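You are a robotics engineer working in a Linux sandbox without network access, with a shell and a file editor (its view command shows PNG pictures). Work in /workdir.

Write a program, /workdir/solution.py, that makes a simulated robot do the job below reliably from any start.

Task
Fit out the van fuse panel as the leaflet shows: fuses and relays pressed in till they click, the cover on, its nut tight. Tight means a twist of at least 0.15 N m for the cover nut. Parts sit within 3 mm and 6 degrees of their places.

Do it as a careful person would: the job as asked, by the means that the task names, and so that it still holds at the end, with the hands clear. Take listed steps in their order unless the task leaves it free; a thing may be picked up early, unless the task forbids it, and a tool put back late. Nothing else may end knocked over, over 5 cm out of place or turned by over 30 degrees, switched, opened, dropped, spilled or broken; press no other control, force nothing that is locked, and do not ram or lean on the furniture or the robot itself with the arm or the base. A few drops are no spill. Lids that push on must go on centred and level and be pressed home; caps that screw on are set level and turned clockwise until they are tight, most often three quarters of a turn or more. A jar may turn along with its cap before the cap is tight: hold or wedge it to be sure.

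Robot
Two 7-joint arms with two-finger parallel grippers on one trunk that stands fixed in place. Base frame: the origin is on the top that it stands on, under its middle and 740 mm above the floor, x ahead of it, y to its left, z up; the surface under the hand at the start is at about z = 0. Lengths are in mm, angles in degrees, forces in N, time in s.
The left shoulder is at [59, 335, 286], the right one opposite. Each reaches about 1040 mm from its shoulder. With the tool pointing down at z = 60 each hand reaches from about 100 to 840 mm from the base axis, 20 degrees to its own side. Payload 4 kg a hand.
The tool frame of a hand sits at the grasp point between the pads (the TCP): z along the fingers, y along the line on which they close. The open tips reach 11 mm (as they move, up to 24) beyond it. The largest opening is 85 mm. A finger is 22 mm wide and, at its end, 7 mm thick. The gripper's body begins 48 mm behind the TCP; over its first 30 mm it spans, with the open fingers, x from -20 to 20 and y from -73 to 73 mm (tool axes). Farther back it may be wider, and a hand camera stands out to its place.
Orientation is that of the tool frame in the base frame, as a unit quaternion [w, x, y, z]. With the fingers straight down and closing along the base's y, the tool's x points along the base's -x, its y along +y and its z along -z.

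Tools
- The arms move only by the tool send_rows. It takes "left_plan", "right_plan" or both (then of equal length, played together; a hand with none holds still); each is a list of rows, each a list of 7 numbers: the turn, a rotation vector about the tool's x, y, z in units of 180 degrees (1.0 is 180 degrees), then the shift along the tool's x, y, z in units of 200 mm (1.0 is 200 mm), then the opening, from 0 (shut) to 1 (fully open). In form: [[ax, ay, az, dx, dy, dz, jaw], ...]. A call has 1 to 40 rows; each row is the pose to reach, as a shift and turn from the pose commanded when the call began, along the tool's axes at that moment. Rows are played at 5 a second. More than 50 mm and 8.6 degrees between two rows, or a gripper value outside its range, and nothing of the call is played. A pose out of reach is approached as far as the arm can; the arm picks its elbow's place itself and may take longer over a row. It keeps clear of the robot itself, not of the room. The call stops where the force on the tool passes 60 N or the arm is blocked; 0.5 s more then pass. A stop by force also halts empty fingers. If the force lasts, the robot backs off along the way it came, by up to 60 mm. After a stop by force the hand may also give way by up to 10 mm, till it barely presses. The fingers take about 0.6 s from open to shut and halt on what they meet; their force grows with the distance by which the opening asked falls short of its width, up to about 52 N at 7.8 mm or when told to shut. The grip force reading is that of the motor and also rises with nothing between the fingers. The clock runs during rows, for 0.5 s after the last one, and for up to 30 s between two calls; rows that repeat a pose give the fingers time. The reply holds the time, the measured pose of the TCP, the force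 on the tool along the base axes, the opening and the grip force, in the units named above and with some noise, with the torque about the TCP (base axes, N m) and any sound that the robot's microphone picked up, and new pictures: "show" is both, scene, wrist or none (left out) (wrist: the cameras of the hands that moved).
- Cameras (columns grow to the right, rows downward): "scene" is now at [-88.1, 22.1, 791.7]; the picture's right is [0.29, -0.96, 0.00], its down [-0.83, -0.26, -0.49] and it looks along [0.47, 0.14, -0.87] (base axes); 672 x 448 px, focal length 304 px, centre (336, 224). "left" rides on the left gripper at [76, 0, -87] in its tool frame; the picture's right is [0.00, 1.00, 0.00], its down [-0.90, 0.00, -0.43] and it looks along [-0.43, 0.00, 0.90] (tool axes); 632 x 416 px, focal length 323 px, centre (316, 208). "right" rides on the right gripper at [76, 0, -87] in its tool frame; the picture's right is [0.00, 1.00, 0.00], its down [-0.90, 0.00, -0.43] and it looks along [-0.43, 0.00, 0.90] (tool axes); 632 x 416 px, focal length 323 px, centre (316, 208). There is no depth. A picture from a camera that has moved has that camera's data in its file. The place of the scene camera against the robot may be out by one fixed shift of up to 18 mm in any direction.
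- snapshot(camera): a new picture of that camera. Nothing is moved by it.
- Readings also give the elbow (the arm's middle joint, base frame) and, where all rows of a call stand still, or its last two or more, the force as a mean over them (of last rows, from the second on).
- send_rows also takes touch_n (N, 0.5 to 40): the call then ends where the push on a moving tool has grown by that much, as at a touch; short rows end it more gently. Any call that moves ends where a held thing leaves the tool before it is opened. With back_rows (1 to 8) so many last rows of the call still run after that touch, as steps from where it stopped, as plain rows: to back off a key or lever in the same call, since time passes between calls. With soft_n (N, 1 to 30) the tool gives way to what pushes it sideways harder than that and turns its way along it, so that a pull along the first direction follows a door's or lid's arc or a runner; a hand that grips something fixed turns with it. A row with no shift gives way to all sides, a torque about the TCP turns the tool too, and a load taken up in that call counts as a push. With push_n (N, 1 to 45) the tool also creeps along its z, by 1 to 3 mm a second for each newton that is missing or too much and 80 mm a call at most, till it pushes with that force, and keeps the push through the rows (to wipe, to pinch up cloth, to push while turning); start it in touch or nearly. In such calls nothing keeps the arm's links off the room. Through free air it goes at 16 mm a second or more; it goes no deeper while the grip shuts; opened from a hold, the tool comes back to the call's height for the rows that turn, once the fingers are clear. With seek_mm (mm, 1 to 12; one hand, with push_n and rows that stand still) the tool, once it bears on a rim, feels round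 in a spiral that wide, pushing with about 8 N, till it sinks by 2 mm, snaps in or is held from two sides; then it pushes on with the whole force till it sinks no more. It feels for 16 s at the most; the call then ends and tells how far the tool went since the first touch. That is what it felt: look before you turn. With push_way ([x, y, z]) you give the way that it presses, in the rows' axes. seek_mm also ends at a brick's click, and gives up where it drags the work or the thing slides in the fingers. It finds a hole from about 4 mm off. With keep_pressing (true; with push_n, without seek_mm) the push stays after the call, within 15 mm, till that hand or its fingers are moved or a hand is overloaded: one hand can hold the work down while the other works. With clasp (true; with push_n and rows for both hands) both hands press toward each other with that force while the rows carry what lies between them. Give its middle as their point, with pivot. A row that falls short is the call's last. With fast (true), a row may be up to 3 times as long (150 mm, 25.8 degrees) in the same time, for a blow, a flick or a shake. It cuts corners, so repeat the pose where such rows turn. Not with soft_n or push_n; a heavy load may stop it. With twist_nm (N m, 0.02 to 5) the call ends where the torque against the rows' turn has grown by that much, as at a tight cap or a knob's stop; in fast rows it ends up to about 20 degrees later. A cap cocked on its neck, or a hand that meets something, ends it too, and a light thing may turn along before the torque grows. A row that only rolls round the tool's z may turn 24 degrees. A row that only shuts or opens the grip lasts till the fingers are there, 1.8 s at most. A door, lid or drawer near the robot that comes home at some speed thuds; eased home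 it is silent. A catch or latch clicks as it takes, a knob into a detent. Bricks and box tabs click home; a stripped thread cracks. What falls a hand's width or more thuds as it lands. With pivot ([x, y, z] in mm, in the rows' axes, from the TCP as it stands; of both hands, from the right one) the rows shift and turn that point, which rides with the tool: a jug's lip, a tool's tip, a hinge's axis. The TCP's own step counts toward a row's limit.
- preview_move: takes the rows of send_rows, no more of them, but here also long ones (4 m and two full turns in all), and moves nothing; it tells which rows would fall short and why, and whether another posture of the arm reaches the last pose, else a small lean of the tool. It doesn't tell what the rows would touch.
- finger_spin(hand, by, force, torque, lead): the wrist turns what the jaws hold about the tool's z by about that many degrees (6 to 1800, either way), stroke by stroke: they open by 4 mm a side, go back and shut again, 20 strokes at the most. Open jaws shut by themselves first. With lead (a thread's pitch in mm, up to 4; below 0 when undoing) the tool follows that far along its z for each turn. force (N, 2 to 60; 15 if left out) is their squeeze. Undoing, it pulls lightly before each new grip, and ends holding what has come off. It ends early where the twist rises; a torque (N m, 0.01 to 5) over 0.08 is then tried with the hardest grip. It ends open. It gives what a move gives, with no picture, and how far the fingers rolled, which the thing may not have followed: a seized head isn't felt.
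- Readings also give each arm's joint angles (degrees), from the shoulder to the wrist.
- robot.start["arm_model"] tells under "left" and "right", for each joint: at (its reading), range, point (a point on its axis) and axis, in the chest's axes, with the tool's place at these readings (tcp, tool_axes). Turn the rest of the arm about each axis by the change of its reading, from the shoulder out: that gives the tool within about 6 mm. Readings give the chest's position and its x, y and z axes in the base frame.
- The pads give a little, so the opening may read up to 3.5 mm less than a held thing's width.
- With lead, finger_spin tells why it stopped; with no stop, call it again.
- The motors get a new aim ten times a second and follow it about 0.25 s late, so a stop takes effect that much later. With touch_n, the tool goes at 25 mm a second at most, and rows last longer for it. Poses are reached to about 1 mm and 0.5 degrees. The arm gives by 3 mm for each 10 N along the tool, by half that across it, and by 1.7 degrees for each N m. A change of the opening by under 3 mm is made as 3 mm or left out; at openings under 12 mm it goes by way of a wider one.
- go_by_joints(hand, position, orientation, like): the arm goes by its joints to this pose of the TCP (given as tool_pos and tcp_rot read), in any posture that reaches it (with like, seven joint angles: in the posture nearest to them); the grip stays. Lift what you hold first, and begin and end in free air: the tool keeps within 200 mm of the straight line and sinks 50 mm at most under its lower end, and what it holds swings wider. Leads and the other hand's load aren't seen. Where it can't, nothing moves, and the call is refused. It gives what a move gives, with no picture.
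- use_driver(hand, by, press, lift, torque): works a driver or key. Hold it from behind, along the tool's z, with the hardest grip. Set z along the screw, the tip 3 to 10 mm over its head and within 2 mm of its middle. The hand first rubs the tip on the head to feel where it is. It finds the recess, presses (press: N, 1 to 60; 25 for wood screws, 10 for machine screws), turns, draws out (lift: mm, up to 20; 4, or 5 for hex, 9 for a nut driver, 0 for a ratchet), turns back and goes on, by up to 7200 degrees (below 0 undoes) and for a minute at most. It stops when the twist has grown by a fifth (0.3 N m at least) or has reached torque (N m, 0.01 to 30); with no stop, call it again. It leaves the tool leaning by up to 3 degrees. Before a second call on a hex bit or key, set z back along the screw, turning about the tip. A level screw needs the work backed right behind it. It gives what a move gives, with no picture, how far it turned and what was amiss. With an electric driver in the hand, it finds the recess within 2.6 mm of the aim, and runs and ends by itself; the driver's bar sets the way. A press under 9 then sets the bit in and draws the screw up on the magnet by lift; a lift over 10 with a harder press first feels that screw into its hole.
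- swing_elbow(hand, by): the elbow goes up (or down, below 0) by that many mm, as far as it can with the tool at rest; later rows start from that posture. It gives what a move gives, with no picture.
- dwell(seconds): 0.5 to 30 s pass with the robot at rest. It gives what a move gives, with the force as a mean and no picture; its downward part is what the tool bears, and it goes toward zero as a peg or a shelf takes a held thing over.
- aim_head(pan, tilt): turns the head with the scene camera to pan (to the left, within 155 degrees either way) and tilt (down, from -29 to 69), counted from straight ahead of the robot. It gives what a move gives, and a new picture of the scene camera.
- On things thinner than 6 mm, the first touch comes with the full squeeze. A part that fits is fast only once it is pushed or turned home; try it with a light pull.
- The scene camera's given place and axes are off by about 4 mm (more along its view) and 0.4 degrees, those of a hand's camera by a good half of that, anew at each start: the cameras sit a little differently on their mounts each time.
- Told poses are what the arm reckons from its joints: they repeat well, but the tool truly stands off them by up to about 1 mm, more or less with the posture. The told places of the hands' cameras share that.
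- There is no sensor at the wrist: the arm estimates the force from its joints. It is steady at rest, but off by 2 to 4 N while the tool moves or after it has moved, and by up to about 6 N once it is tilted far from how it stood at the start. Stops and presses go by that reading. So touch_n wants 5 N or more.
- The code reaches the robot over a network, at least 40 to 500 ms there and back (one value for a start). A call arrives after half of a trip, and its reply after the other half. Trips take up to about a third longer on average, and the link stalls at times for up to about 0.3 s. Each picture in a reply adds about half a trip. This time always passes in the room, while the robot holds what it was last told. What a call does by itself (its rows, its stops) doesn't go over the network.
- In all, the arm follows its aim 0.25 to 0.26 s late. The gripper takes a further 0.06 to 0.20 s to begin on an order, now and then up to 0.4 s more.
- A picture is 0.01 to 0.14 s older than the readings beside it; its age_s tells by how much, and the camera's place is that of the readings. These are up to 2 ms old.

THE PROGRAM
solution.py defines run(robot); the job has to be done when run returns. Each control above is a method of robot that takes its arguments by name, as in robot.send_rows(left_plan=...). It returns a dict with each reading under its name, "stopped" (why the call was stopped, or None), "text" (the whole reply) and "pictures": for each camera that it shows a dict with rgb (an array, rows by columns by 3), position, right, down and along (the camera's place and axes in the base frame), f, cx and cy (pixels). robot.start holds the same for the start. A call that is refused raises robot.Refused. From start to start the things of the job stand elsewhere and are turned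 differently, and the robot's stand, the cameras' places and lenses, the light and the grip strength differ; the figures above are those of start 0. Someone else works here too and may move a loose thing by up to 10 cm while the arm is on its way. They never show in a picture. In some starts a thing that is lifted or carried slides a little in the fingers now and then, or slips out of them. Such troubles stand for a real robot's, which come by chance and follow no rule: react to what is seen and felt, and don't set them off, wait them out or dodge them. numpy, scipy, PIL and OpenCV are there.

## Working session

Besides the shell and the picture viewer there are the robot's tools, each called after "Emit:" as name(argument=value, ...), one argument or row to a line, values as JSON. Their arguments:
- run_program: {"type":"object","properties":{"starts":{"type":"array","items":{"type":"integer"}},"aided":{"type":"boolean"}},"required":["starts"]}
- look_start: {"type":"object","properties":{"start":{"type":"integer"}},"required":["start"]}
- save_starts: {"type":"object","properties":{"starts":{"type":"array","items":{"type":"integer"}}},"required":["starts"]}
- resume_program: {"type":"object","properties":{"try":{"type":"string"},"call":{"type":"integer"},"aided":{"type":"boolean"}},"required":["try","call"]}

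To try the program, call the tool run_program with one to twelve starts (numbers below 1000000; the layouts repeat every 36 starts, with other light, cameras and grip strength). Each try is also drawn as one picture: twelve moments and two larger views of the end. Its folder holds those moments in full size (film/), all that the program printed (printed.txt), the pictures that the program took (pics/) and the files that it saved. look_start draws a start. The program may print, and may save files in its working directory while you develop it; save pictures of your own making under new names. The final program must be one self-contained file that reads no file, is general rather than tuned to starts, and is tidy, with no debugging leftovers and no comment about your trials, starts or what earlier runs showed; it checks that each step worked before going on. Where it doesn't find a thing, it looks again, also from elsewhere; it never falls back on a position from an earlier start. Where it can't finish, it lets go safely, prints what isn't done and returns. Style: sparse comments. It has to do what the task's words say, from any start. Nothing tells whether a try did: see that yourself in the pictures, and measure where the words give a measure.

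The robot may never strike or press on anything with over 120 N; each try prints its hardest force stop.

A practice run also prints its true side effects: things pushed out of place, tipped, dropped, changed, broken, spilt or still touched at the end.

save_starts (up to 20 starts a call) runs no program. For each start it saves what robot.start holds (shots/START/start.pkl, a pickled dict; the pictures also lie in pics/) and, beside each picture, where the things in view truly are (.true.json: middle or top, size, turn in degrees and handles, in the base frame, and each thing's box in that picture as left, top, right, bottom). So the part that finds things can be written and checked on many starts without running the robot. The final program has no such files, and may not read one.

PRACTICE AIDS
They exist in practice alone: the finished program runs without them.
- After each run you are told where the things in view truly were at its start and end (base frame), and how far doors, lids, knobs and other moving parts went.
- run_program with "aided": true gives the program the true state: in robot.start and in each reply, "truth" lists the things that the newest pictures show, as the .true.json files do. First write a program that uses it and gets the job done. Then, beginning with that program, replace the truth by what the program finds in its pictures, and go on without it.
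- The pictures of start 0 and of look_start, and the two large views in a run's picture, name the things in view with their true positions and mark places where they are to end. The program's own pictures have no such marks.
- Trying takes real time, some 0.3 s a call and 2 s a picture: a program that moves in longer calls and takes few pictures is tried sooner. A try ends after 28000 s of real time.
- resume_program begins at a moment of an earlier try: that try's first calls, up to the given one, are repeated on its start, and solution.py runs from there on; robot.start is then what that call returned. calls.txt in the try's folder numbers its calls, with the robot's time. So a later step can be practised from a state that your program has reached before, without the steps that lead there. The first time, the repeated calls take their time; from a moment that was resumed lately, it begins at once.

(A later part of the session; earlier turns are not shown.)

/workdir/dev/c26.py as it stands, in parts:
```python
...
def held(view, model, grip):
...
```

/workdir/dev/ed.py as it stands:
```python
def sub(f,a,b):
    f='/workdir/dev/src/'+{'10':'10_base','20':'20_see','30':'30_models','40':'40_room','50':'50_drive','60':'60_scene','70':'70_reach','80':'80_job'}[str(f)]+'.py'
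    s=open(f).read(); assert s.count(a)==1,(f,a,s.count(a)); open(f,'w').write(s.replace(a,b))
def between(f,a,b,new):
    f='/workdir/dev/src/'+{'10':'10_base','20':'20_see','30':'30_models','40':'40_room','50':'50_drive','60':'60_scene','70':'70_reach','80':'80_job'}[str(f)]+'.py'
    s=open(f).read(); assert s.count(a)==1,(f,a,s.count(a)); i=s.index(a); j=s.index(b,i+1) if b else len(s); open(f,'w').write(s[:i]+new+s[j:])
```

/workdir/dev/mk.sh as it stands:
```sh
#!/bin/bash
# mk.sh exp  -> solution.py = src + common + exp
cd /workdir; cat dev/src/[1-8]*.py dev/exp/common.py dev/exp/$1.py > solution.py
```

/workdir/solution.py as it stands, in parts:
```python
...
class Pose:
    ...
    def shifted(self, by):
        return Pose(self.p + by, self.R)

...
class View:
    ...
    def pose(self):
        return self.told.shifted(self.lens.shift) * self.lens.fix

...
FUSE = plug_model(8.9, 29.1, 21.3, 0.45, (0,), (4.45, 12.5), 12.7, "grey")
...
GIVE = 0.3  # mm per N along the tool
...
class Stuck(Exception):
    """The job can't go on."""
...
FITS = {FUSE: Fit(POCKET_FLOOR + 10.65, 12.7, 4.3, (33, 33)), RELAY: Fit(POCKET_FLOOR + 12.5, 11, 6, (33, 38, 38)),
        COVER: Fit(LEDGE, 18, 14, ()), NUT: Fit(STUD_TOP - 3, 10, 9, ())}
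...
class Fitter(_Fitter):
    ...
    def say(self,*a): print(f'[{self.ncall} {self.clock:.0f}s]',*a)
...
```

```bash
cd /workdir; ls runs | tail -5; grep -B12 -A3 "passed its limit" runs/063_start168/log.txt | cut -c1-260; cat dev/exp/d8_body.py
```

```text
062_start22
062_start32
062_start34
063_start168
063_start34
[103 301s] PRESS
[103 301s]   plan_pressing right way 7 cost 29 tool z [-0.18  0.18 -0.97]
[107 316s]    . send_rows right {'touch_n': 8} p [275.8 359.8  82.3] F [-0.1 -0.9  0.8] w 0.0 | stopped in row 11 (right hand): touch
[108 319s]    depth p [277.7 362.1  80.6] F [-1.4 -3.4 15.7] None
[109 321s]    . send_rows right {'push_n': 45} p [278.8 362.6  79.9] F [ -4.8 -18.   45.1] w 0.0 | 
[110 326s]    . send_rows right {'push_n': 45} p [279.  362.2  80.9] F [ 0.5 -1.4  2.2] w 0.0 | stops so far: 1 | stopped in row 18 (right hand): the arm was blocked; the commanded pose is now the measured one
[111 328s]    . send_rows right {} p [279.2 362.5  94.4] F [ 0.  -0.8 -1.9] w 0.0 | stops so far: 1
[112 329s]    . send_rows right {} p [274.9 357.8  92.6] F [ 1.   0.  -1.8] w 0.0 | stops so far: 1
[113 332s]    . send_rows right {'touch_n': 8} p [274.8 357.8  81.2] F [ 0.4 -0.5  0.5] w 0.0 | stops so far: 1 | stopped in row 10 (right hand): touch
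[114 335s]    . send_rows right {} p [276.2 359.5  80.6] F [ 0.  -5.3 17.9] w 0.0 | stops so far: 1
[114 335s]    depth p [276.2 359.5  80.6] F [ 0.  -5.3 17.9] None
[115 338s]    . send_rows right {'push_n': 45} p [277.6 360.1  79.9] F [ -3.4 -19.2  46.3] w 0.0 | stops so far: 1
[116 340s]    . send_rows right {'push_n': 45} p [277.8 361.1  77.2] F [ 0.  -2.3  1.6] w 0.0 | heard: snap | stops so far: 2, the hardest at 98 N | stopped in row 7 (right hand): the force on the tool passed its limit at 98 N (the readings are from after the 
[117 341s]    . send_rows right {} p [277.5 361.4  91.7] F [ 0.1 -0.5 -0.6] w 0.0 | stops so far: 2, the hardest at 98 N
[118 343s]    . send_rows right {} p [283.  350.7 143.7] F [-0.3 -0.7 -1.6] w 0.0 | stops so far: 2, the hardest at 98 N
[118 343s]    done
_Fitter8=Fitter
FITS[FUSE]=FITS[FUSE]._replace(forces=(10,)); FITS[RELAY]=FITS[RELAY]._replace(forces=(14,))
class Fitter(_Fitter8):
    def plan_pressing(self,thing,head):
        s=super().plan_pressing(thing,head); self.say('  plan_pressing',s.arm.name,'way',s.index,f'cost {s.cost:.0f}','tool z',s.end.R[:,2]); return s
    def move(self,arm,*p,**o):
        r=super().move(arm,*p,**o)
        if o.get('step')==2 and o.get('hold')==3: self.say('   depth p',arm.pose.p,'F',arm.force,r['stopped'])
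        return r
    def fit(self,name,slot):
        if name=='cover': raise Stuck('enough')
        super().fit(name,slot)
    def tries(self,most):
        return super().tries(10 if most==40 else most)
```

```bash
cd /workdir; grep -n "def plan_pressing" -A95 dev/src/80_job.py
```

```text
317:    def plan_pressing(self, thing, head):
318-        """The best stroke down to a part's head; fingers that leaned across a fuse would slip off it."""
319-        ways = [(0, 0), (0, 180), *grid((0, 15, -15, 30, -30), (90, 270))]
320-        ends = [Pose(head, thing.pose.R @ turn(X, lean) @ turn(Z, yaw) @ DOWN).back(tip_reach(0)) for lean, yaw in ways]
321-        pairs = [(end.shifted(70 * Z), end) for end in ends]
322-        options = [stroke for arm in self.arms for stroke in self.strokes(arm, pairs, arm.width, None, thing)]
323-        if not options:
324-            raise Failed(f"no hand can press the {thing.name}")
325-        return min(options, key=lambda stroke: stroke.cost + 4 * abs(ways[stroke.index][0]))
326-
327-    def press(self, thing):
328-        """Press a fuse or relay home with shut fingers; tells whether it is."""
329-        head = thing.pose(thing.model.body.half * Z)
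330-        stroke = self.plan_pressing(thing, head)
331-        arm = stroke.arm
332-        self.goto(stroke)
333-        for more in (0, 9):
334-            home = self.feel(arm, head)
335-            if arm.pose.p[2] > home - 2:
336-                # First by a set depth: should the part give way, the fingers stop short of the panel.
337-                self.move(arm, arm.aim.shifted(-15 * Z), step=2, hold=3)
338-            if arm.pose.p[2] > home - 2:
339-                self.drive(arm, (45, 45), more)
340-            height = arm.pose.p[2] - home
341-            self.move(arm, arm.pose.shifted(15 * Z), step=8)
342-            if self.snapped or height < -2:
343-                break
344-        self.move(arm, stroke.start, step=12)
345-        return self.snapped or abs(height) < 1
346-
347-    def layings(self, arm, opening):
348-        """Strokes that lay the held thing on a free spot, first those where the hands reach it well."""
349-        model, grip, room = arm.held.model, arm.grip, self.room()
350-        R, lowest = laying_turn(model, grip, (arm.width, opening + 10))
351-        reach = cdist(self.cells, [a.foot[0].p * (1, 1, 0) for a in self.free])
352-        costs = (np.maximum(340 - reach, 0) + np.maximum(reach - 600, 0)).sum(1) + 0.1 * norm(self.cells - arm.pose.p)
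353-        costs += 4 * np.maximum(85 - room.gap(self.cells + 8 * Z), 0) + 4 * np.maximum(90 - self.inset(self.cells), 0)
354-        costs += 100 * np.maximum(0.6 - self.seen, 0) + 300 * (norm(self.cells - self.hint) < 60)
355-        for _ in range(25):
356-            spot, ends = self.cells[costs.argmin()], []
357-            costs[norm(self.cells - spot) < 50] = np.inf
358-            for yaw in range(0, 360, 30 if model is not COVER else 15):
359-                turned = turn(Z, yaw) @ R
360-                end = Pose(spot - (turned @ grip.p) * (1, 1, 0) + (1.5 - lowest) * Z, turned)
361-                balls = placed(model.balls, end * grip)
362-                if (room.gap(balls[:, :3]) - balls[:, 3]).min() > 4 and self.inset(balls).min() > 45 \
363-                        and hand_gap(room, end, opening + 10, -80 * turned[:, 2]) > 1.5:
364-                    ends.append(end)
365-            yield from cheapest(self.strokes(arm, [(end.back(80), end) for end in ends], opening, arm.load()))
366-
367-    def put_down(self, arm):
368-        """Lay the held thing on the table, if possible so that it can be taken from there to its seat."""
369-        thing, grip, opening = arm.held, arm.grip, min(arm.width + 14, FULL_OPEN)
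370-        options = []
371-        for stroke in itertools.islice(self.layings(arm, opening), 40):
372-            plan = self.plan_pick(Thing(thing.name, thing.model, stroke.end * grip))
373-            options.append((plan.cost if plan else np.inf, stroke))
374-            if min(cost for cost, _ in options) < 100 + 8 * len(options):
375-                break
376-        if not options:
377-            raise Failed(f"there is no room to put the {thing.name} down")
378-        stroke = min(options, key=lambda option: option[0])[1]
379-        self.goto(stroke)
380-        self.notice(self.look(arm))
381-        room, balls = self.room(), placed(thing.model.balls, stroke.end * grip)
382-        if (room.gap(balls[:, :3]) - balls[:, 3]).min() < 0 or hand_gap(room, stroke.end, opening, 0 * Z) < 1:
383-            raise Failed("the spot isn't free")
384-        self.move(arm, stroke.end.back(25), step=12, hold=0)
385-        self.move(arm, stroke.end, step=3, touch_n=8)
386-        self.move(arm, jaw=opening, hold=3)
387-        arm.held, thing.sharp, self.hint = None, 0.3, thing.pose.p
388-        self.move(arm, stroke.start, step=12)
389-
390-    def lose(self, arm):
391-        """Look for a thing that has left the hand."""
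392-        thing, self.hint = arm.held, arm.held.pose.p * (1, 1, 0)
393-        self.things.remove(thing)
394-        arm.held, self.seen[:], self.refuted, self.guesses = None, 0, [], [(thing.name, self.hint)]
395-        self.tumbled |= thing.model is COVER
396-        needed = sum(name == thing.name for name, _ in STEPS)
397-        fitted = sum(other.name == thing.name and other.fitted for other in self.things)
398-        number = min(len(self.named(thing.name)) + 1, needed - fitted)
399-        print(f"the {thing.name} has left the {arm.name} hand; looking for it")
400-        self.move(arm, jaw=60, hold=3)
401-        self.notice(self.look(arm))
402-        self.notice(self.look())
403-        self.find(thing.name, self.hint, number)
404-
405-    def fit(self, name, slot):
406-        self.slot, self.hint, self.misses, troubles = slot, self.panel.pose.p, [], 0
407-        self.deadline = self.clock + PATIENCE
408-        for _ in self.tries(40):
409-            arm = next((arm for arm in self.arms if arm.held), None)
410-            try:
411-                if arm and not arm.holds():
412-                    self.call("dwell", seconds=1.5)
```

```bash
cd /workdir; sed -n 195,316p dev/src/80_job.py; grep -n "FITS" dev/src/*.py | head
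```

```text
        taker, thing = self.other(giver), giver.held
        side = np.sign(giver.chain.points[0, 1])
        upright = frame((0, 0, 0), Z, np.cross(Z, giver.grip.R[2] + 0.01 * X)).R.T
        best, load = (np.inf, None), np.vstack([giver.load(), giver.load() + (0, 0, 60, 0)])
        turns = [turn(Z, yaw - 90 * side) @ turn(Y, lean) @ upright
                 for yaw, lean in grid((-60, -30, 0, 30, 60), (30, 55, 85))]
        for z, enough in ((150, 170), (260, 230), (380, np.inf)):
            places = [Pose((x, y, z), R) for x, y in grid((240, 340, 440), (-110, 0, 110)) for R in turns]
            pairs = [(end.back(60), end) for end in (place * giver.grip.inv for place in places)]
            gives = cheapest(self.strokes(giver, pairs, giver.width + 14, load, dip=40))[:45]
            for extra, grip in grips:
                pairs = [(end.back(60), end) for end in (places[give.index] * grip.inv for give in gives)]
                for take in self.strokes(taker, pairs, span(thing.model, grip) + 12, dip=40):
                    cost = extra + take.cost + gives[take.index].cost
                    if cost < best[0] and self.arms_apart(gives[take.index], take):
                        best = cost, gives[take.index]
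            if best[0] < enough:
                return best[1]
        raise Failed("the hands can't meet")

    @staticmethod
    def arms_apart(one, other):
        a, b = (s.arm.balls([s.q_start, s.q_end]).transpose(1, 0, 2) for s in (one, other))
        return min(ball_gap(p[:ARM_END].reshape(-1, 4), q.reshape(-1, 4)) for p, q in ((a, b), (b, a))) > 25

    def hand_over(self, giver, grips):
        taker, thing = self.other(giver), giver.held
        give = self.plan_meeting(giver, grips)
        self.goto(give._replace(start=give.end, q_start=give.q_end))
        self.gauge(giver)
        grips = [(extra, grip) for extra, grip in grips if hands_apart(thing.model, giver.grip, grip)]
        opening = max([span(thing.model, grip) + 12 for _, grip in grips], default=0)
        ends = [thing.pose * grip.inv for _, grip in grips]
        takes = self.strokes(taker, [(end.back(60), end) for end in ends], opening)
        takes.sort(key=lambda take: take.cost + grips[take.index][0])
        take = next((take for take in takes if self.arms_apart(give, take)), None)
        if not take:
            raise Failed(f"the {thing.name} lies awry in the hand")
        grip = grips[take.index][1]
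        width = span(thing.model, grip)
        self.travel(take)
        self.move(taker, take.end.back(25), jaw=width + 12, step=10, hold=3)
        self.move(taker, take.end, step=5, touch_n=10)
        if taker.pose.apart(take.end)[0] < 3 and giver.holds():
            self.move(taker, jaw=squeeze(thing.model, width), hold=3)
            if max(taker.jaw + 1.5, width - 3) < taker.width < width + 3:
                giver.held, taker.held, taker.grip = None, thing, grip
                self.move(giver, jaw=giver.width + 14, hold=3)
                self.move(giver, give.start, step=12)
                return
            self.move(taker, jaw=width + 12, hold=3)
        self.move(taker, take.start, step=12)
        raise Failed(f"the {taker.name} hand didn't get the {thing.name}")

    def insert(self, stroke, troubles):
        arm, thing = stroke.arm, stroke.arm.held
        fit = FITS[thing.model]
        self.goto(stroke)
        seat = self.panel_in(self.gauge(arm)) * stroke.index
        home, opening = seat * arm.grip.inv, arm.width + fit.play
        if hand_gap(self.room(), home, opening, 60 * Z) < -1.5 or home.apart(stroke.end)[1] > 20:
            raise Failed(f"the {thing.name} lies awry in the hand")
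        self.move(arm, home.shifted(stroke.start.p - stroke.end.p), step=12, hold=0)
        self.move(arm, home.shifted((fit.rim + 9) * Z), step=5, touch_n=12)
        self.keep(arm)
        if arm.pose.p[2] > home.p[2] + fit.rim + 12 or not self.enter(arm, home, fit, 4 + 1.5 * troubles):
            if thing.model is COVER:
                if self.tumbled and arm.pose.p[2] > home.p[2] + fit.rim + 7:  # with its roof down, it stops high
                    arm.grip = arm.grip * rolled(180)
                self.tumbled = True
            self.move(arm, arm.pose.shifted(25 * Z), stroke.start, step=8)
            raise Failed(f"the {thing.name} didn't go home")
        self.move(arm, jaw=opening, hold=3)
        arm.held, thing.pose = None, seat
        self.move(arm, arm.aim.shifted(25 * Z), stroke.start, step=10)
        thing.fitted = not fit.forces or self.snapped or self.press(thing)
        if not thing.fitted:
            raise Failed(f"the {thing.name} doesn't click")

    def enter(self, arm, home, fit, seek):
        """Lower the held thing into its seat, feeling for the way in if need be; tells whether it has found it."""
        self.snapped = False
        self.move(arm, home, step=2, touch_n=7)
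        mouth = home.p[2] + np.clip(arm.pose.p[2] - home.p[2] - 2.2, fit.rim - 3.5, fit.rim - 1.2)
        for options in ({"hold": 7}, {"hold": 4, "seek_mm": seek}):
            if arm.pose.p[2] > mouth and not self.snapped:
                self.push(arm, 21 if fit.forces else 7, **options)
        inside = arm.pose.p[2] < mouth
        for newtons in (8, 11):
            if inside and not fit.forces and arm.pose.p[2] > home.p[2] + 2.5:
                rocked = [Pose(arm.aim.p, turn(Z, 0.7 * k) @ arm.aim.R) for k in (0, 1, 2, 1, 0, -1, -2, -1, 0)]
                self.push(arm, newtons, *rocked, hold=5)
        self.drive(arm, fit.forces if inside else ())
        if inside and arm.held.model is NUT:
            self.move(arm, arm.aim.shifted(-5 * Z), step=1, touch_n=6)
            if arm.pose.p[2] < home.p[2] - 3.2:  # with its collar up, the nut slips past the thread
                arm.grip = frame(arm.grip.p, -arm.grip.R[:, 2], Y)
                return False
        return self.snapped or inside if fit.forces else arm.pose.p[2] < home.p[2] + 2.5

    def drive(self, arm, forces, more=0):
        """Press with one force after the other till it clicks, giving way and stirring to free a jam; then ease off."""
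        shift = np.zeros(3)
        for k, newtons in enumerate(forces):
            if not self.snapped:
                step = 0.25 * arm.force * (1, 1, 0) * (k > 0)
                ring = [arm.aim.shifted(step + 2 * turn(Z, a) @ X) for a in range(0, 361, 30) if k]
                self.push(arm, newtons, *ring, arm.aim.shifted(step), hold=4 if k else 8)
                shift += step
        if more and not self.snapped:
            self.move(arm, arm.aim.shifted(-GIVE * more * Z), step=1, hold=3)
        if arm.force[2] > 6:
            self.push(arm, 3, arm.aim.shifted(-shift), hold=6)

    def feel(self, arm, point):
        """Come down on the point with shut fingers until they touch; gives the tool's height for the point itself."""
        R = arm.aim.R
        end = Pose(point - R @ (-11 * np.clip(5 * R[2, 0], -1, 1), 0, tip_reach(0)), R)
        self.move(arm, end.shifted(16 * Z), jaw=0, step=10, hold=4)
        self.move(arm, end.shifted(-3 * Z), step=2, touch_n=8)
        return end.p[2]

dev/src/80_job.py:9:FITS = {FUSE: Fit(POCKET_FLOOR + 10.65, 12.7, 4.3, (33, 33)), RELAY: Fit(POCKET_FLOOR + 12.5, 11, 6, (33, 38, 38)),
dev/src/80_job.py:18:    return [flat(x, 0, yaw, FITS[model].height) for yaw in range(0, 360, 30 if model is NUT else 180)]
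dev/src/80_job.py:99:        opening, lift = span(model, grip) + FITS[model].play, (100 if model is COVER else 80) * Z
dev/src/80_job.py:251:        fit = FITS[thing.model]
```

```bash
cd /workdir; grep -E "PRESS|plan_pressing|depth|push_n|done" runs/063_start168/log.txt | cut -c1-220; echo; grep -E "PRESS|plan_pressing|depth|push_n|done|trying" runs/063_start34/log.txt | cut -c1-220
```

```text
[62 186s]    . send_rows right {'push_n': 10} p [292.8 370.   74.7] F [-1.8 -4.9 10.1] w 28.8 | 
[63 188s]    . send_rows right {'push_n': 3} p [292.8 370.   74.7] F [-0.4 -0.7  2.4] w 28.8 | 
[65 192s] PRESS
[65 192s]   plan_pressing left way 3 cost 53 tool z [ 0.  0. -1.]
[74 219s]    depth p [296.  372.3  74.7] F [-2.1  4.1 24.3] None
[75 222s]    . send_rows left {'push_n': 3} p [295.7 371.6  74.7] F [0.1 0.4 1.6] w 0.0 | 
[77 225s]    done
[100 294s]    . send_rows right {'push_n': 10} p [274.8 353.3  71.8] F [-1.8 -4.4  9.6] w 28.8 | 
[101 296s]    . send_rows right {'push_n': 3} p [274.8 353.3  71.8] F [-1.  -1.3  3.1] w 28.8 | 
[103 301s] PRESS
[103 301s]   plan_pressing right way 7 cost 29 tool z [-0.18  0.18 -0.97]
[108 319s]    depth p [277.7 362.1  80.6] F [-1.4 -3.4 15.7] None
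[109 321s]    . send_rows right {'push_n': 45} p [278.8 362.6  79.9] F [ -4.8 -18.   45.1] w 0.0 | 
[110 326s]    . send_rows right {'push_n': 45} p [279.  362.2  80.9] F [ 0.5 -1.4  2.2] w 0.0 | stops so far: 1 | stopped in row 18 (right hand): the arm was blocked; the commanded pose is now the measured one
[114 335s]    depth p [276.2 359.5  80.6] F [ 0.  -5.3 17.9] None
[115 338s]    . send_rows right {'push_n': 45} p [277.6 360.1  79.9] F [ -3.4 -19.2  46.3] w 0.0 | stops so far: 1
[116 340s]    . send_rows right {'push_n': 45} p [277.8 361.1  77.2] F [ 0.  -2.3  1.6] w 0.0 | heard: snap | stops so far: 2, the hardest at 98 N | stopped in row 7 (right hand): the force on the tool passed its limit a
[118 343s]    done
[154 453s]    . send_rows right {'push_n': 10} p [261.3 339.4  72.4] F [-1.3 -4.1  9.2] w 28.8 | stops so far: 2, the hardest at 98 N
[155 455s]    . send_rows right {'push_n': 3} p [261.3 339.4  72.4] F [-0.7 -1.5  3.5] w 28.8 | stops so far: 2, the hardest at 98 N
[157 460s] PRESS
[157 460s]   plan_pressing right way 1 cost 0 tool z [ 0.  0. -1.]
[161 469s]    depth p [263.2 341.   79.3] F [-0.9 -2.3 16.8] None
[162 472s]    . send_rows right {'push_n': 45} p [264.4 342.   78.6] F [ -2.8 -13.3  45.2] w 0.0 | stops so far: 2, the hardest at 98 N
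[163 476s]    . send_rows right {'push_n': 45} p [264.9 342.6  74.7] F [-1.  -8.1 45. ] w 0.0 | heard: snap | stops so far: 2, the hardest at 98 N
[164 478s]    . send_rows right {'push_n': 3} p [262.9 340.3  75. ] F [-0.1  2.1  2.5] w 0.0 | stops so far: 2, the hardest at 98 N
[166 481s]    done
[197 570s]    . send_rows right {'push_n': 10} p [226.7 305.5  72.4] F [-2.2 -4.  10.1] w 8.8 | stops so far: 2, the hardest at 98 N
[198 573s]    . send_rows right {'push_n': 3} p [226.7 305.4  72.4] F [-1.3 -1.   3.7] w 8.8 | stops so far: 2, the hardest at 98 N
[200 577s] PRESS
[200 577s]   plan_pressing right way 3 cost 1 tool z [ 0.  0. -1.]
[204 587s]    depth p [229.3 308.1  79.1] F [-1.5 -4.8 18.2] None
[205 589s]    . send_rows right {'push_n': 45} p [230.7 309.7  73.9] F [ -0.8 -14.   45.1] w 0.0 | heard: snap | stops so far: 2, the hardest at 98 N
[206 592s]    . send_rows right {'push_n': 3} p [228.7 307.8  74.6] F [0.8 0.8 3.1] w 0.0 | stops so far: 2, the hardest at 98 N
[208 595s]    done
[238 681s]    . send_rows right {'push_n': 10} p [210.5 287.9  71. ] F [-0.6 -3.7 10.2] w 28.8 | stops so far: 2, the hardest at 98 N
[239 683s]    . send_rows right {'push_n': 3} p [210.5 287.9  71. ] F [ 0.  -0.3  3.5] w 28.8 | stops so far: 2, the hardest at 98 N
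[241 688s] PRESS
[241 688s]   plan_pressing right way 0 cost 1 tool z [ 0.  0. -1.]
[245 697s]    depth p [212.4 289.7  74.7] F [-0.6 -2.9 15. ] None
[246 699s]    . send_rows right {'push_n': 3} p [211.8 288.7  74.8] F [0.1 1.2 3.4] w 0.0 | stops so far: 2, the hardest at 98 N
[248 703s]    done
[277 772s]    . send_rows right {'push_n': 10} p [192.9 271.3  70.9] F [-1.1 -3.4  9.5] w 28.8 | stops so far: 2, the hardest at 98 N
[278 774s]    . send_rows right {'push_n': 3} p [192.9 271.2  70.9] F [-0.6 -0.3  2.7] w 28.8 | stops so far: 2, the hardest at 98 N
[280 779s] PRESS
[280 779s]   plan_pressing right way 0 cost 1 tool z [ 0.  0. -1.]
[284 788s]    depth p [195.5 272.9  74.7] F [-0.4 -2.7 14.2] None
[285 791s]    . send_rows right {'push_n': 3} p [195.2 272.6  74.8] F [-0.1  1.1  2.8] w 0.0 | stops so far: 2, the hardest at 98 N
[287 794s]    done
[309 846s]    . send_rows left {'push_n': 21} p [323.5 401.   71.7] F [-6.  -0.1 19.7] w 28.0 | stops so far: 2, the hardest at 98 N
[310 849s]    . send_rows left {'push_n': 14} p [323.5 401.   71.6] F [-5.5 -0.5 14.5] w 28.0 | stops so far: 2, the hardest at 98 N
[311 851s]    . send_rows left {'push_n': 3} p [323.5 401.   71.6] F [-3.7 -0.5  3.4] w 28.0 | stops so far: 2, the hardest at 98 N
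[313 856s] PRESS
[313 856s]   plan_pressing left way 0 cost 24 tool z [ 0.  0. -1.]
[317 865s]    depth p [323.5 401.3  78.7] F [-5.6  0.  32.8] None
[318 867s]    . send_rows left {'push_n': 3} p [323.5 401.6  78.9] F [ 0.  -0.4  1.1] w 0.0 | stops so far: 2, the hardest at 98 N
[320 870s]    done
[373 1025s]    . send_rows left {'push_n': 21} p [170.8 237.3  72.2] F [-1.4  0.5 20.7] w 28.0 | stops so far: 2, the hardest at 98 N
[374 1028s]    . send_rows left {'push_n': 14} p [170.7 237.3  72.2] F [-1.3  0.5 14.1] w 28.0 | stops so far: 2, the hardest at 98 N
[375 1030s]    . send_rows left {'push_n': 3} p [170.7 237.4  72.2] F [-1.1  0.6  4.4] w 28.0 | stops so far: 2, the hardest at 98 N
[377 1034s] PRESS
[377 1034s]   plan_pressing right way 1 cost 34 tool z [ 0.  0. -1.]
[389 1068s]    depth p [163.1 245.1  82.8] F [-3.3 -6.1 22.1] None
[390 1071s]    . send_rows right {'push_n': 45} p [164.2 243.7  78.8] F [ -2.9 -17.1  45.1] w 0.0 | heard: snap | stops so far: 2, the hardest at 98 N
[391 1073s]    . send_rows right {'push_n': 3} p [165.1 243.1  79.1] F [-0.4 -0.3  3.1] w 0.0 | stops so far: 2, the hardest at 98 N
[393 1076s]    done
Not done: cover, nut, tightening the nut

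[49 144s]    . send_rows left {'push_n': 10} p [ 194.7 -178.2   71.1] F [ 1.3  4.  10.1] w 8.8 | 
[50 145s]    . send_rows left {'push_n': 3} p [ 194.7 -178.1   71.1] F [1.8 1.5 3. ] w 8.8 | 
[52 150s] PRESS
[52 150s]   plan_pressing left way 2 cost 0 tool z [-0.  0. -1.]
[56 159s]    depth p [ 194.6 -179.7   74.8] F [-1.2  4.6 19.5] None
[57 161s]    . send_rows left {'push_n': 3} p [ 194.6 -178.8   75.2] F [-0.5  0.2  2.7] w 0.0 | 
[59 164s]    done
[99 265s]    . send_rows left {'push_n': 10} p [ 195.1 -201.8   73. ] F [-0.4  2.7  9.7] w 28.7 | 
[100 267s]    . send_rows left {'push_n': 3} p [ 195.1 -201.8   73. ] F [-0.2  0.4  3.9] w 28.7 | 
[102 271s] PRESS
[102 271s]   plan_pressing left way 1 cost 1 tool z [-0.  0. -1.]
[106 280s]    depth p [ 195.  -204.2   78.8] F [ 0.3  3.9 20.7] None
[107 282s]    . send_rows left {'push_n': 45} p [ 194.7 -205.4   74.4] F [-0.2 10.9 45. ] w 0.0 | heard: snap
[108 284s]    . send_rows left {'push_n': 3} p [ 195.  -203.3   74.6] F [-0.2 -1.4  2.7] w 0.0 | 
[110 287s]    done
[132 337s]    . send_rows right {'push_n': 21} p [ 199.8 -226.    73.5] F [ 0.6 -0.9 18.9] w 8.8 | 
[133 339s]    . send_rows right {'push_n': 10} p [ 199.9 -226.1   73.5] F [-0.8  0.1  8.9] w 8.8 | 
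[134 341s]    . send_rows right {'push_n': 3} p [ 199.9 -226.1   73.5] F [-0.6 -0.1  5.4] w 8.8 | 
[136 346s] PRESS
[136 346s]   plan_pressing left way 3 cost 13 tool z [-0.  0. -1.]
[141 361s]    depth p [ 194.9 -230.    78.8] F [ 1.6  3.4 23.6] None
[142 363s]    . send_rows left {'push_n': 45} p [ 194.7 -230.6   78.2] F [ 0.6 10.2 44.7] w 0.0 | 
[143 368s]    . send_rows left {'push_n': 45} p [ 194.9 -228.6   74.7] F [-0.4  9.5 44.9] w 0.0 | heard: snap
[144 370s]    . send_rows left {'push_n': 3} p [ 195.2 -227.6   75.3] F [0.8 0.6 2.8] w 0.0 | 
[146 373s]    done
[175 452s]    . send_rows left {'push_n': 10} p [ 195.3 -274.3   71.5] F [1.  3.4 9.5] w 28.7 | 
[176 454s]    . send_rows left {'push_n': 3} p [ 195.3 -274.3   71.5] F [1.3 0.3 2.6] w 28.7 | 
[178 459s] PRESS
[178 459s]   plan_pressing left way 0 cost 0 tool z [-0.  0. -1.]
[182 467s]    depth p [ 194.9 -275.    75.3] F [ 0.3  3.3 15.7] None
[183 469s]    . send_rows left {'push_n': 3} p [ 195.  -274.1   75.2] F [1.2 0.1 3.7] w 0.0 | 
[185 473s]    done
[217 554s]    . send_rows left {'push_n': 10} p [ 195.  -296.2   75.8] F [ 0.7  2.6 10. ] w 28.7 | 
[218 556s]    . send_rows left {'push_n': 3} p [ 195.  -296.2   75.8] F [ 1.3 -0.2  3.6] w 28.7 | 
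[220 560s] PRESS
[220 560s]   plan_pressing left way 0 cost 3 tool z [-0.  0. -1.]
[224 569s]    depth p [ 194.7 -300.    80.1] F [ 1.8  0.7 14.7] None
[225 571s]    . send_rows left {'push_n': 45} p [ 194.9 -302.3   79. ] F [-1.  11.6 44.4] w 0.0 | 
[226 575s]    . send_rows left {'push_n': 45} p [ 194.4 -301.7   74.8] F [-2.   8.5 45.9] w 0.0 | heard: snap
[227 577s]    . send_rows left {'push_n': 3} p [ 194.7 -299.6   74.9] F [ 1.2 -1.4  2.8] w 0.0 | 
[229 580s]    done
something fell from the left hand; trying again
something fell from the right hand; trying again
[304 739s]    . send_rows right {'push_n': 10} p [ 202.3 -322.2   73.6] F [ 0.   2.4 10.7] w 8.8 | 
[305 741s]    . send_rows right {'push_n': 3} p [ 202.2 -322.2   73.6] F [-0.3  1.9  2. ] w 8.8 | 
[307 745s] PRESS
[307 745s]   plan_pressing left way 0 cost 43 tool z [-0.  0. -1.]
[312 767s]    depth p [ 195.1 -323.5   75. ] F [-0.2  3.8 15. ] None
[313 769s]    . send_rows left {'push_n': 3} p [ 195.1 -323.3   75. ] F [0.6 1.2 3.3] w 0.0 | 
[315 772s]    done
[347 844s]    . send_rows right {'push_n': 21} p [ 194.9 -138.3   73.6] F [ 0.5 -1.9 19.8] w 28.0 | 
[348 846s]    . send_rows right {'push_n': 14} p [ 194.9 -138.3   73.6] F [ 0.4 -0.9 12.9] w 28.0 | 
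[349 848s]    . send_rows right {'push_n': 3} p [ 195.  -138.4   73.6] F [0.2 0.  6. ] w 28.0 | 
[351 853s] PRESS
[351 853s]   plan_pressing left way 2 cost 14 tool z [-0.  0. -1.]
[356 869s]    depth p [ 194.9 -140.7   83.6] F [ 0.9  3.  27.7] None
[357 872s]    . send_rows left {'push_n': 45} p [ 195.4 -139.7   79.2] F [ 0.1 12.5 45.5] w 0.0 | heard: snap
[358 874s]    . send_rows left {'push_n': 3} p [ 195.5 -139.3   79.5] F [ 1.3 -1.   4.1] w 0.0 | 
[360 877s]    done
[387 942s]    . send_rows left {'push_n': 21} p [ 194.4 -354.2   76.2] F [ 0.4  6.2 21.4] w 28.0 | 
[388 944s]    . send_rows left {'push_n': 14} p [ 194.4 -354.2   76.2] F [ 0.7  3.6 14.9] w 28.0 | 
[389 946s]    . send_rows left {'push_n': 3} p [ 194.5 -354.2   76.2] F [ 1.3 -1.4  3. ] w 28.0 | 
[391 950s] PRESS
[391 950s]   plan_pressing right way 8 cost 35 tool z [-0.5   0.   -0.87]
[401 976s]    depth p [ 200.6 -361.6   81.9] F [ 3.   1.9 33.5] None
[402 979s]    . send_rows right {'push_n': 45} p [ 198.2 -361.6   80.6] F [-1.5  2.6 44.5] w 0.0 | heard: snap
[403 981s]    . send_rows right {'push_n': 3} p [ 197.7 -361.9   80.9] F [1.3 0.7 3. ] w 0.0 | 
[405 984s]    done
Not done: cover, nut, tightening the nut
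```

```bash
cd /workdir; sed -n 1,20p dev/src/80_job.py; sed -n 405,560p dev/src/80_job.py; grep -n "def push" -A22 dev/src/*.py; grep -n "GIVE" dev/src/*.py
```

```text
# The leaflet's steps: what goes where along the panel.
STEPS = [("yellow fuse", -72), ("green fuse", -48), ("yellow fuse", -24), ("orange fuse", 24), ("red fuse", 48),
         ("blue fuse", 72), ("relay", -112), ("relay", 112), ("cover", 0), ("nut", 0)]
# Height when seated, how far above that it stops if it misses its hole, the play that frees it from the fingers,
# and the forces with which the fingers can push it.
Fit = collections.namedtuple("Fit", "height rim play forces")
FITS = {FUSE: Fit(POCKET_FLOOR + 10.65, 12.7, 4.3, (33, 33)), RELAY: Fit(POCKET_FLOOR + 12.5, 11, 6, (33, 38, 38)),
        COVER: Fit(LEDGE, 18, 14, ()), NUT: Fit(STUD_TOP - 3, 10, 9, ())}
NUT_WIDTH, NUT_TWIST, NUT_LEAD = 24.4, 0.3, 1.0
PATIENCE = 3000  # seconds for one step
USELESS = 400  # the cost of a grip that serves only to lay a part elsewhere


def seats(model, x):
    """The places of a part in the panel's frame that count as the same."""
    return [flat(x, 0, yaw, FITS[model].height) for yaw in range(0, 360, 30 if model is NUT else 180)]


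    def fit(self, name, slot):
        self.slot, self.hint, self.misses, troubles = slot, self.panel.pose.p, [], 0
        self.deadline = self.clock + PATIENCE
        for _ in self.tries(40):
            arm = next((arm for arm in self.arms if arm.held), None)
            try:
                if arm and not arm.holds():
                    self.call("dwell", seconds=1.5)
                if arm is None:
                    self.pick(name)
                elif arm.width < arm.jaw + 1.5:
                    self.lose(arm)
                elif troubles > (0 if name == "cover" and arm.grip.R[2, 2] < -0.5 else 2) or not arm.holds():
                    self.put_down(arm)
                    if slot:
                        self.study(name, self.panel.pose((slot, 0, BLOCK_TOP)))
                elif strokes := self.seatings(arm, arm.held, arm.grip):
                    return self.insert(strokes[0], troubles)
                elif grips := [(extra, grip) for extra, grip in self.taker_grips(self.other(arm), arm.held)
                               if hands_apart(arm.held.model, arm.grip, grip)]:
                    self.hand_over(arm, grips)
                    if name == "cover":
                        self.put_down(self.other(arm))
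                else:
                    self.put_down(arm)
                troubles = 0
            except Failed as trouble:
                print(f"{trouble}; trying again")
                troubles += 1
                self.misses.append(self.attempt)
                if troubles % 3 == 0:
                    self.scan()
        raise Stuck(f"the {name} couldn't be fitted")

    def plan_turning(self, nut):
        """The best stroke down to the nut, with the angle by which the hand can roll from there for its index."""
        ends = [Pose(nut.pose.p + (tip_reach(NUT_WIDTH) - 3) * Z, turn(Z, yaw) @ DOWN) for yaw in range(0, 360, 30)]
        room, options = self.room(nut), []
        for arm in self.arms:
            found = self.strokes(arm, [(end.back(70), end) for end in ends], 40, None, nut)
            Q, R, good, sweeps = np.array([s.q_end for s in found]), np.array([s.end.R for s in found]), True, 0
            for angle in range(15, 166, 15) if found else ():
                Q, reached = arm.chain.settle(Q, ends[0].p, R @ turn(Z, angle), 3)
                good &= reached & (arm.chain.slack(Q) > 8) & (room.clearance(arm.balls(Q)[:, :WRIST_END]) > 8)
                sweeps += 15 * good
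            options += [s._replace(cost=s.cost - sweeps[k], index=int(sweeps[k]) - 15) for k, s in enumerate(found)]
        options = [stroke for stroke in options if stroke.index >= 30]
        if not options:
            raise Failed("no hand can turn the nut")
        return min(options, key=lambda s: s.cost)

    def tighten(self, nut):
        stroke = self.plan_turning(nut)
        arm, sweep = stroke.arm, stroke.index
        self.goto(stroke, [(*stroke.end((0, 0, -120)), 125)])
        stud = self.panel_in(self.look(arm))(STUD_TOP * Z)
        end = Pose((*stud[:2], stroke.end.p[2]), stroke.end.R)
        self.move(arm, end.back(25), jaw=38, step=12, hold=2)
        self.move(arm, end, step=4, touch_n=10)
        try:
            for turned in range(0, 3600, sweep):
                if arm.width < 30:
                    self.move(arm, jaw=38, hold=2)
                self.move(arm, end.back(-min(NUT_LEAD * turned / 360, 5)), jaw=38)
                reply = self.call("finger_spin", hand=arm.name, by=sweep, force=20, torque=NUT_TWIST, lead=NUT_LEAD)
                arm.aim, stop = arm.pose, reply["stopped"]
                if arm.width < NUT_WIDTH - 5:
                    self.things.remove(nut)
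                    self.seen[:], self.refuted = 0, []
                    raise Failed("the nut has come off")
                if stop:
                    break
            self.move(arm, jaw=40, hold=3)
            self.move(arm, arm.aim.shifted(25 * Z), step=12)
            if "twist" not in (stop or "") or self.feel(arm, stud) + 2 < arm.pose.p[2]:
                raise Failed("the nut isn't tight on the cover")
        finally:
            self.move(arm, arm.pose.shifted(60 * Z), step=12)

    def secure(self):
        for _ in range(4):
            if not any(thing.name == "nut" and thing.fitted for thing in self.things):
                self.fit("nut", 0)
            try:
                return self.tighten(next(thing for thing in self.things if thing.name == "nut" and thing.fitted))
            except Failed as trouble:
                print(f"{trouble}; trying again")
                self.misses.append(self.attempt)
        raise Stuck("the nut couldn't be tightened")

    def retire(self):
        """Let go of whatever is held and take the hands clear."""
        for arm in self.arms:
            for _ in range(4):
                try:
                    if arm.held:
                        self.put_down(arm)
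                    self.park(arm, np.array([(*self.panel.pose.p, 200)]))
                    break
                except Failed as trouble:
                    print(trouble)
                    self.misses.append(self.attempt)


def run(robot):
    fitter = Fitter(robot)
    left = [f"{name} at {slot} mm" if slot else name for name, slot in STEPS] + ["tightening the nut"]
    try:
        fitter.survey()
        for step in STEPS:
            fitter.fit(*step)
            left.pop(0)
        fitter.secure()
        left.pop(0)
    except (Failed, Stuck) as trouble:
        print(trouble)
    except Exception as error:
        print(f"unforeseen trouble: {error!r}")
    if fitter.named("panel"):
        fitter.retire()
    print("Not done: " + ", ".join(left) if left else "The panel is fitted out.")
dev/src/50_drive.py:85:    def push(self, arm, newtons, *poses, **options):
dev/src/50_drive.py-86-        """Press straight down."""
dev/src/50_drive.py-87-        self.move(arm, *poses, push_n=newtons, push_way=(-Z @ arm.aim.R).tolist(), **options)
dev/src/50_drive.py-88-
dev/src/50_drive.py-89-    def swing(self, arm, q, target=None):
dev/src/50_drive.py-90-        """Go by the joints to a posture, in legs that keep near the straight line; tells whether the way was free."""
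dev/src/50_drive.py-91-        legs = [q]
dev/src/50_drive.py-92-        while legs:
dev/src/50_drive.py-93-            leg = legs[-1]
dev/src/50_drive.py-94-            p = arm.chain.tools(np.linspace(arm.q, leg, 15))[0]
dev/src/50_drive.py-95-            line = p[-1] - p[0]
dev/src/50_drive.py-96-            stray = norm(p - p[0] - np.clip((p - p[0]) @ line / max(line @ line, 1), 0, 1)[:, None] * line).max()
dev/src/50_drive.py-97-            pose = target if target is not None and len(legs) == 1 else arm.chain.tool(leg)
dev/src/50_drive.py-98-            x, y, z, w = Rotation.from_matrix(pose.R).as_quat().tolist()
dev/src/50_drive.py-99-            try:
dev/src/50_drive.py-100-                if stray > 120 or p[:, 2].min() < min(p[0, 2], p[-1, 2]) - 25:
dev/src/50_drive.py-101-                    raise Failed("the way is crooked")
dev/src/50_drive.py-102-                reply = self.call("go_by_joints", hand=arm.name, position=pose.p.tolist(), orientation=[w, x, y, z],
dev/src/50_drive.py-103-                                  like=leg.tolist())
dev/src/50_drive.py-104-            except Failed:
dev/src/50_drive.py-105-                if np.abs(leg - arm.q).max() < 10:
dev/src/50_drive.py-106-                    raise
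dev/src/50_drive.py-107-                legs.append((arm.q + leg) / 2)
dev/src/30_models.py:126:GIVE = 0.3  # mm per N along the tool
dev/src/50_drive.py:80:            arm.aim = arm.pose.back(GIVE * arm.force @ arm.pose.R[:, 2])
dev/src/80_job.py:305:            self.move(arm, arm.aim.shifted(-GIVE * more * Z), step=1, hold=3)
```

```bash
cd /workdir; for d in runs/0[3-6]*; do if [ -f $d/log.txt ]; then n=$(grep -c "PRESS" $d/log.txt); if [ $n -gt 0 ] && [ $n -lt 4 ]; then echo "== $d $n"; grep -A14 "PRESS" $d/log.txt | grep -E "PRESS|push_n|snap|done" | cut -c1-150; fi; fi; done | head -150
```

```text
== runs/034_start31 2
[263 678s] PRESS
[266 685s]    . send_rows left {'push_n': 45} p [ 245.3 -278.4   79.4] F [-6.7 20.  45.7] w 0.0 | 
[267 689s]    . send_rows left {'push_n': 45} p [ 246.  -280.6   76. ] F [-5.2  5.4 44.9] w 0.0 | heard: snap
[268 692s]    . send_rows left {'push_n': 3} p [ 246.2 -279.    77.3] F [ 0.3 -1.   3.3] w 0.0 | 
[270 695s]    done
[373 950s] PRESS
[376 957s]    . send_rows left {'push_n': 45} p [ 245.6 -325.6   74.5] F [-2.9 12.6 45.1] w 0.0 | heard: snap
[377 959s]    . send_rows left {'push_n': 3} p [ 245.3 -322.4   75.2] F [ 0.9 -1.6  3.2] w 0.0 | 
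[379 962s]    done
== runs/037_start39 1
[266 677s] PRESS
[269 684s]    . send_rows left {'push_n': 45} p [194.7 -99.8  76.4] F [-0.2  6.2 44.7] w 0.0 | heard: snap
[270 686s]    . send_rows left {'push_n': 3} p [194.7 -98.2  76.9] F [-0.4  0.8  2.9] w 0.0 | 
[272 690s]    done
== runs/040_start24 1
[93 270s] PRESS
[96 278s]    . send_rows right {'push_n': 45} p [283.4 361.2  79.5] F [ -3.6 -20.6  45.4] w 0.0 | 
[97 282s]    . send_rows right {'push_n': 45} p [283.1 360.7  79.5] F [ -2.4 -13.   45.4] w 0.0 | 
[98 284s]    . send_rows right {'push_n': 3} p [282.1 360.4  80.3] F [ 1.  -1.2  3.3] w 0.0 | 
[102 292s]    . send_rows right {'push_n': 45} p [282.3 361.2  79.3] F [ -4.3 -21.   44.5] w 0.0 | 
[103 296s]    . send_rows right {'push_n': 45} p [282.  360.8  79.2] F [ -2.5 -14.2  45.7] w 0.0 | 
== runs/043_start76 2
[197 507s] PRESS
[200 514s]    . send_rows right {'push_n': 45} p [281.  219.9  74.6] F [ -2.2 -11.   44.7] w 0.0 | heard: snap
[201 516s]    . send_rows right {'push_n': 3} p [280.  218.2  74.8] F [1.  1.3 3. ] w 0.0 | 
[203 520s]    done
[235 600s] PRESS
[238 608s]    . send_rows right {'push_n': 45} p [263.4 202.2  74.9] F [ -2.5 -12.9  44.5] w 0.0 | heard: snap
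[239 610s]    . send_rows right {'push_n': 3} p [263.  201.8  75.2] F [ 0.2 -0.1  2.9] w 0.0 | 
[241 613s]    done
== runs/043_start85 1
[104 300s] PRESS
[107 307s]    . send_rows right {'push_n': 45} p [352.  290.1  74. ] F [-1.7 -9.2 43.4] w 0.0 | heard: snap
[108 309s]    . send_rows right {'push_n': 3} p [348.7 286.2  74.6] F [0.1 1.8 5.1] w 0.0 | 
[110 312s]    done
== runs/043_start87 2
[88 234s] PRESS
[91 240s]    . send_rows right {'push_n': 45} p [350.4 286.4  74.8] F [ -2.4 -13.5  44.6] w 0.0 | heard: snap
[92 242s]    . send_rows right {'push_n': 3} p [349.3 284.9  74.9] F [2.5 1.8 3.2] w 0.0 | 
[94 245s]    done
[121 307s]    . send_rows right {'push_n': 33} p [331.6 268.5  65.9] F [ -3.1 -10.6  32.6] w 28.8 | heard: snap
[297 718s] PRESS
[300 725s]    . send_rows right {'push_n': 45} p [234.8 172.2  81.7] F [ -1.6 -15.3  44.4] w 0.0 | 
[301 729s]    . send_rows right {'push_n': 45} p [234.8 172.   81.6] F [ 0.6 -9.  43.8] w 0.0 | 
[302 731s]    . send_rows right {'push_n': 3} p [234.9 172.4  81.9] F [ 0.6 -1.   4. ] w 0.0 | 
[306 739s]    . send_rows right {'push_n': 45} p [235.3 172.   81.5] F [ -0.1 -15.3  45.6] w 0.0 | 
[307 743s]    . send_rows right {'push_n': 45} p [235.  172.2  78.8] F [-1.7 -8.5 46.3] w 0.0 | heard: snap
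[308 745s]    . send_rows right {'push_n': 3} p [235.2 172.5  79. ] F [0.9 0.  3.2] w 0.0 | 
[310 748s]    done
== runs/056_start18 1
[255 612s] PRESS
[258 618s]    . send_rows left {'push_n': 45} p [ 244.7 -224.4   77.2] F [-6.3 16.3 44.9] w 0.0 | 
[259 623s]    . send_rows left {'push_n': 45} p [ 245.1 -224.8   74.7] F [-2.8  9.3 45.4] w 0.0 | heard: snap
[260 625s]    . send_rows left {'push_n': 3} p [ 245.3 -224.6   75.2] F [-1.2  0.1  2.6] w 0.0 | 
[262 628s]    done
== runs/056_start3 1
[544 1293s] PRESS
[547 1300s]    . send_rows right {'push_n': 45} p [195.1  62.8  82.2] F [-4.5 -8.9 43.8] w 0.0 | 
[548 1304s]    . send_rows right {'push_n': 45} p [194.8  62.8  82. ] F [-3.6 -7.7 45.2] w 0.0 | 
[549 1306s]    . send_rows right {'push_n': 3} p [196.   63.   82.3] F [1.8 0.2 3. ] w 0.0 | 
[553 1314s]    . send_rows right {'push_n': 45} p [196.2  62.4  81.9] F [-3.6 -9.6 44.7] w 0.0 | 
[554 1318s]    . send_rows right {'push_n': 45} p [196.1  62.1  81.8] F [-1.9 -7.  45.3] w 0.0 | 
[556 1322s]    . send_rows right {'push_n': 3} p [196.2  62.3  82.1] F [1.5 1.2 2.4] w 0.0 | 
```

```bash
cd /workdir/dev; cat > e.py <<'EOF'
from ed import *
sub(80,"def drive(self, arm, forces, more=0):","def drive(self, arm, forces):")
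sub(80,"""        if more and not self.snapped:
            self.move(arm, arm.aim.shifted(-GIVE * more * Z), step=1, hold=3)
""","")
sub(80,"""        head = thing.pose(thing.model.body.half * Z)
        stroke = self.plan_pressing(thing, head)""","""        head, usual = thing.pose(thing.model.body.half * Z), max(FITS[thing.model].forces)
        stroke = self.plan_pressing(thing, head)""")
sub(80,"for more in (0, 9):","for newtons in (usual, usual + 5):")
sub(80,"self.drive(arm, (45, 45), more)","self.drive(arm, [newtons] * 3 + [min(newtons + 5, 45)])")
EOF
python3 e.py
cat > exp/d8_body.py <<'EOF'
_Fitter8=Fitter
class Fitter(_Fitter8):
    def drive(self,arm,forces):
        if arm.held and forces: forces=(10,) if arm.held.model is FUSE else (14,)
        return super().drive(arm,forces)
    def plan_pressing(self,thing,head):
        s=super().plan_pressing(thing,head); self.say('  plan_pressing',s.arm.name,'way',s.index,f'cost {s.cost:.0f}','tool z',s.end.R[:,2]); return s
    def move(self,arm,*p,**o):
        r=super().move(arm,*p,**o)
        if o.get('step')==2 and o.get('hold')==3: self.say('   depth p',arm.pose.p,'F',arm.force,r['stopped'])
        return r
    def fit(self,name,slot):
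        if name=='cover': raise Stuck('enough')
        super().fit(name,slot)
    def tries(self,most):
        return super().tries(8 if most==40 else most)
EOF
cat mkx.sh; ./mkx.sh d8; cd ..; python3 -m py_compile solution.py; rm -rf __pycache__
```

```text
#!/bin/bash
# mkx.sh body... -> debug build with these bodies
cd /workdir/dev/exp; (cat d1_nomain.py; for b in "$@"; do cat ${b}_body.py; done; sed -n '/^_run=run/,$p' d1.py) > x.py; ../mk.sh x; python3 -m py_compile /workdir/solution.py
```

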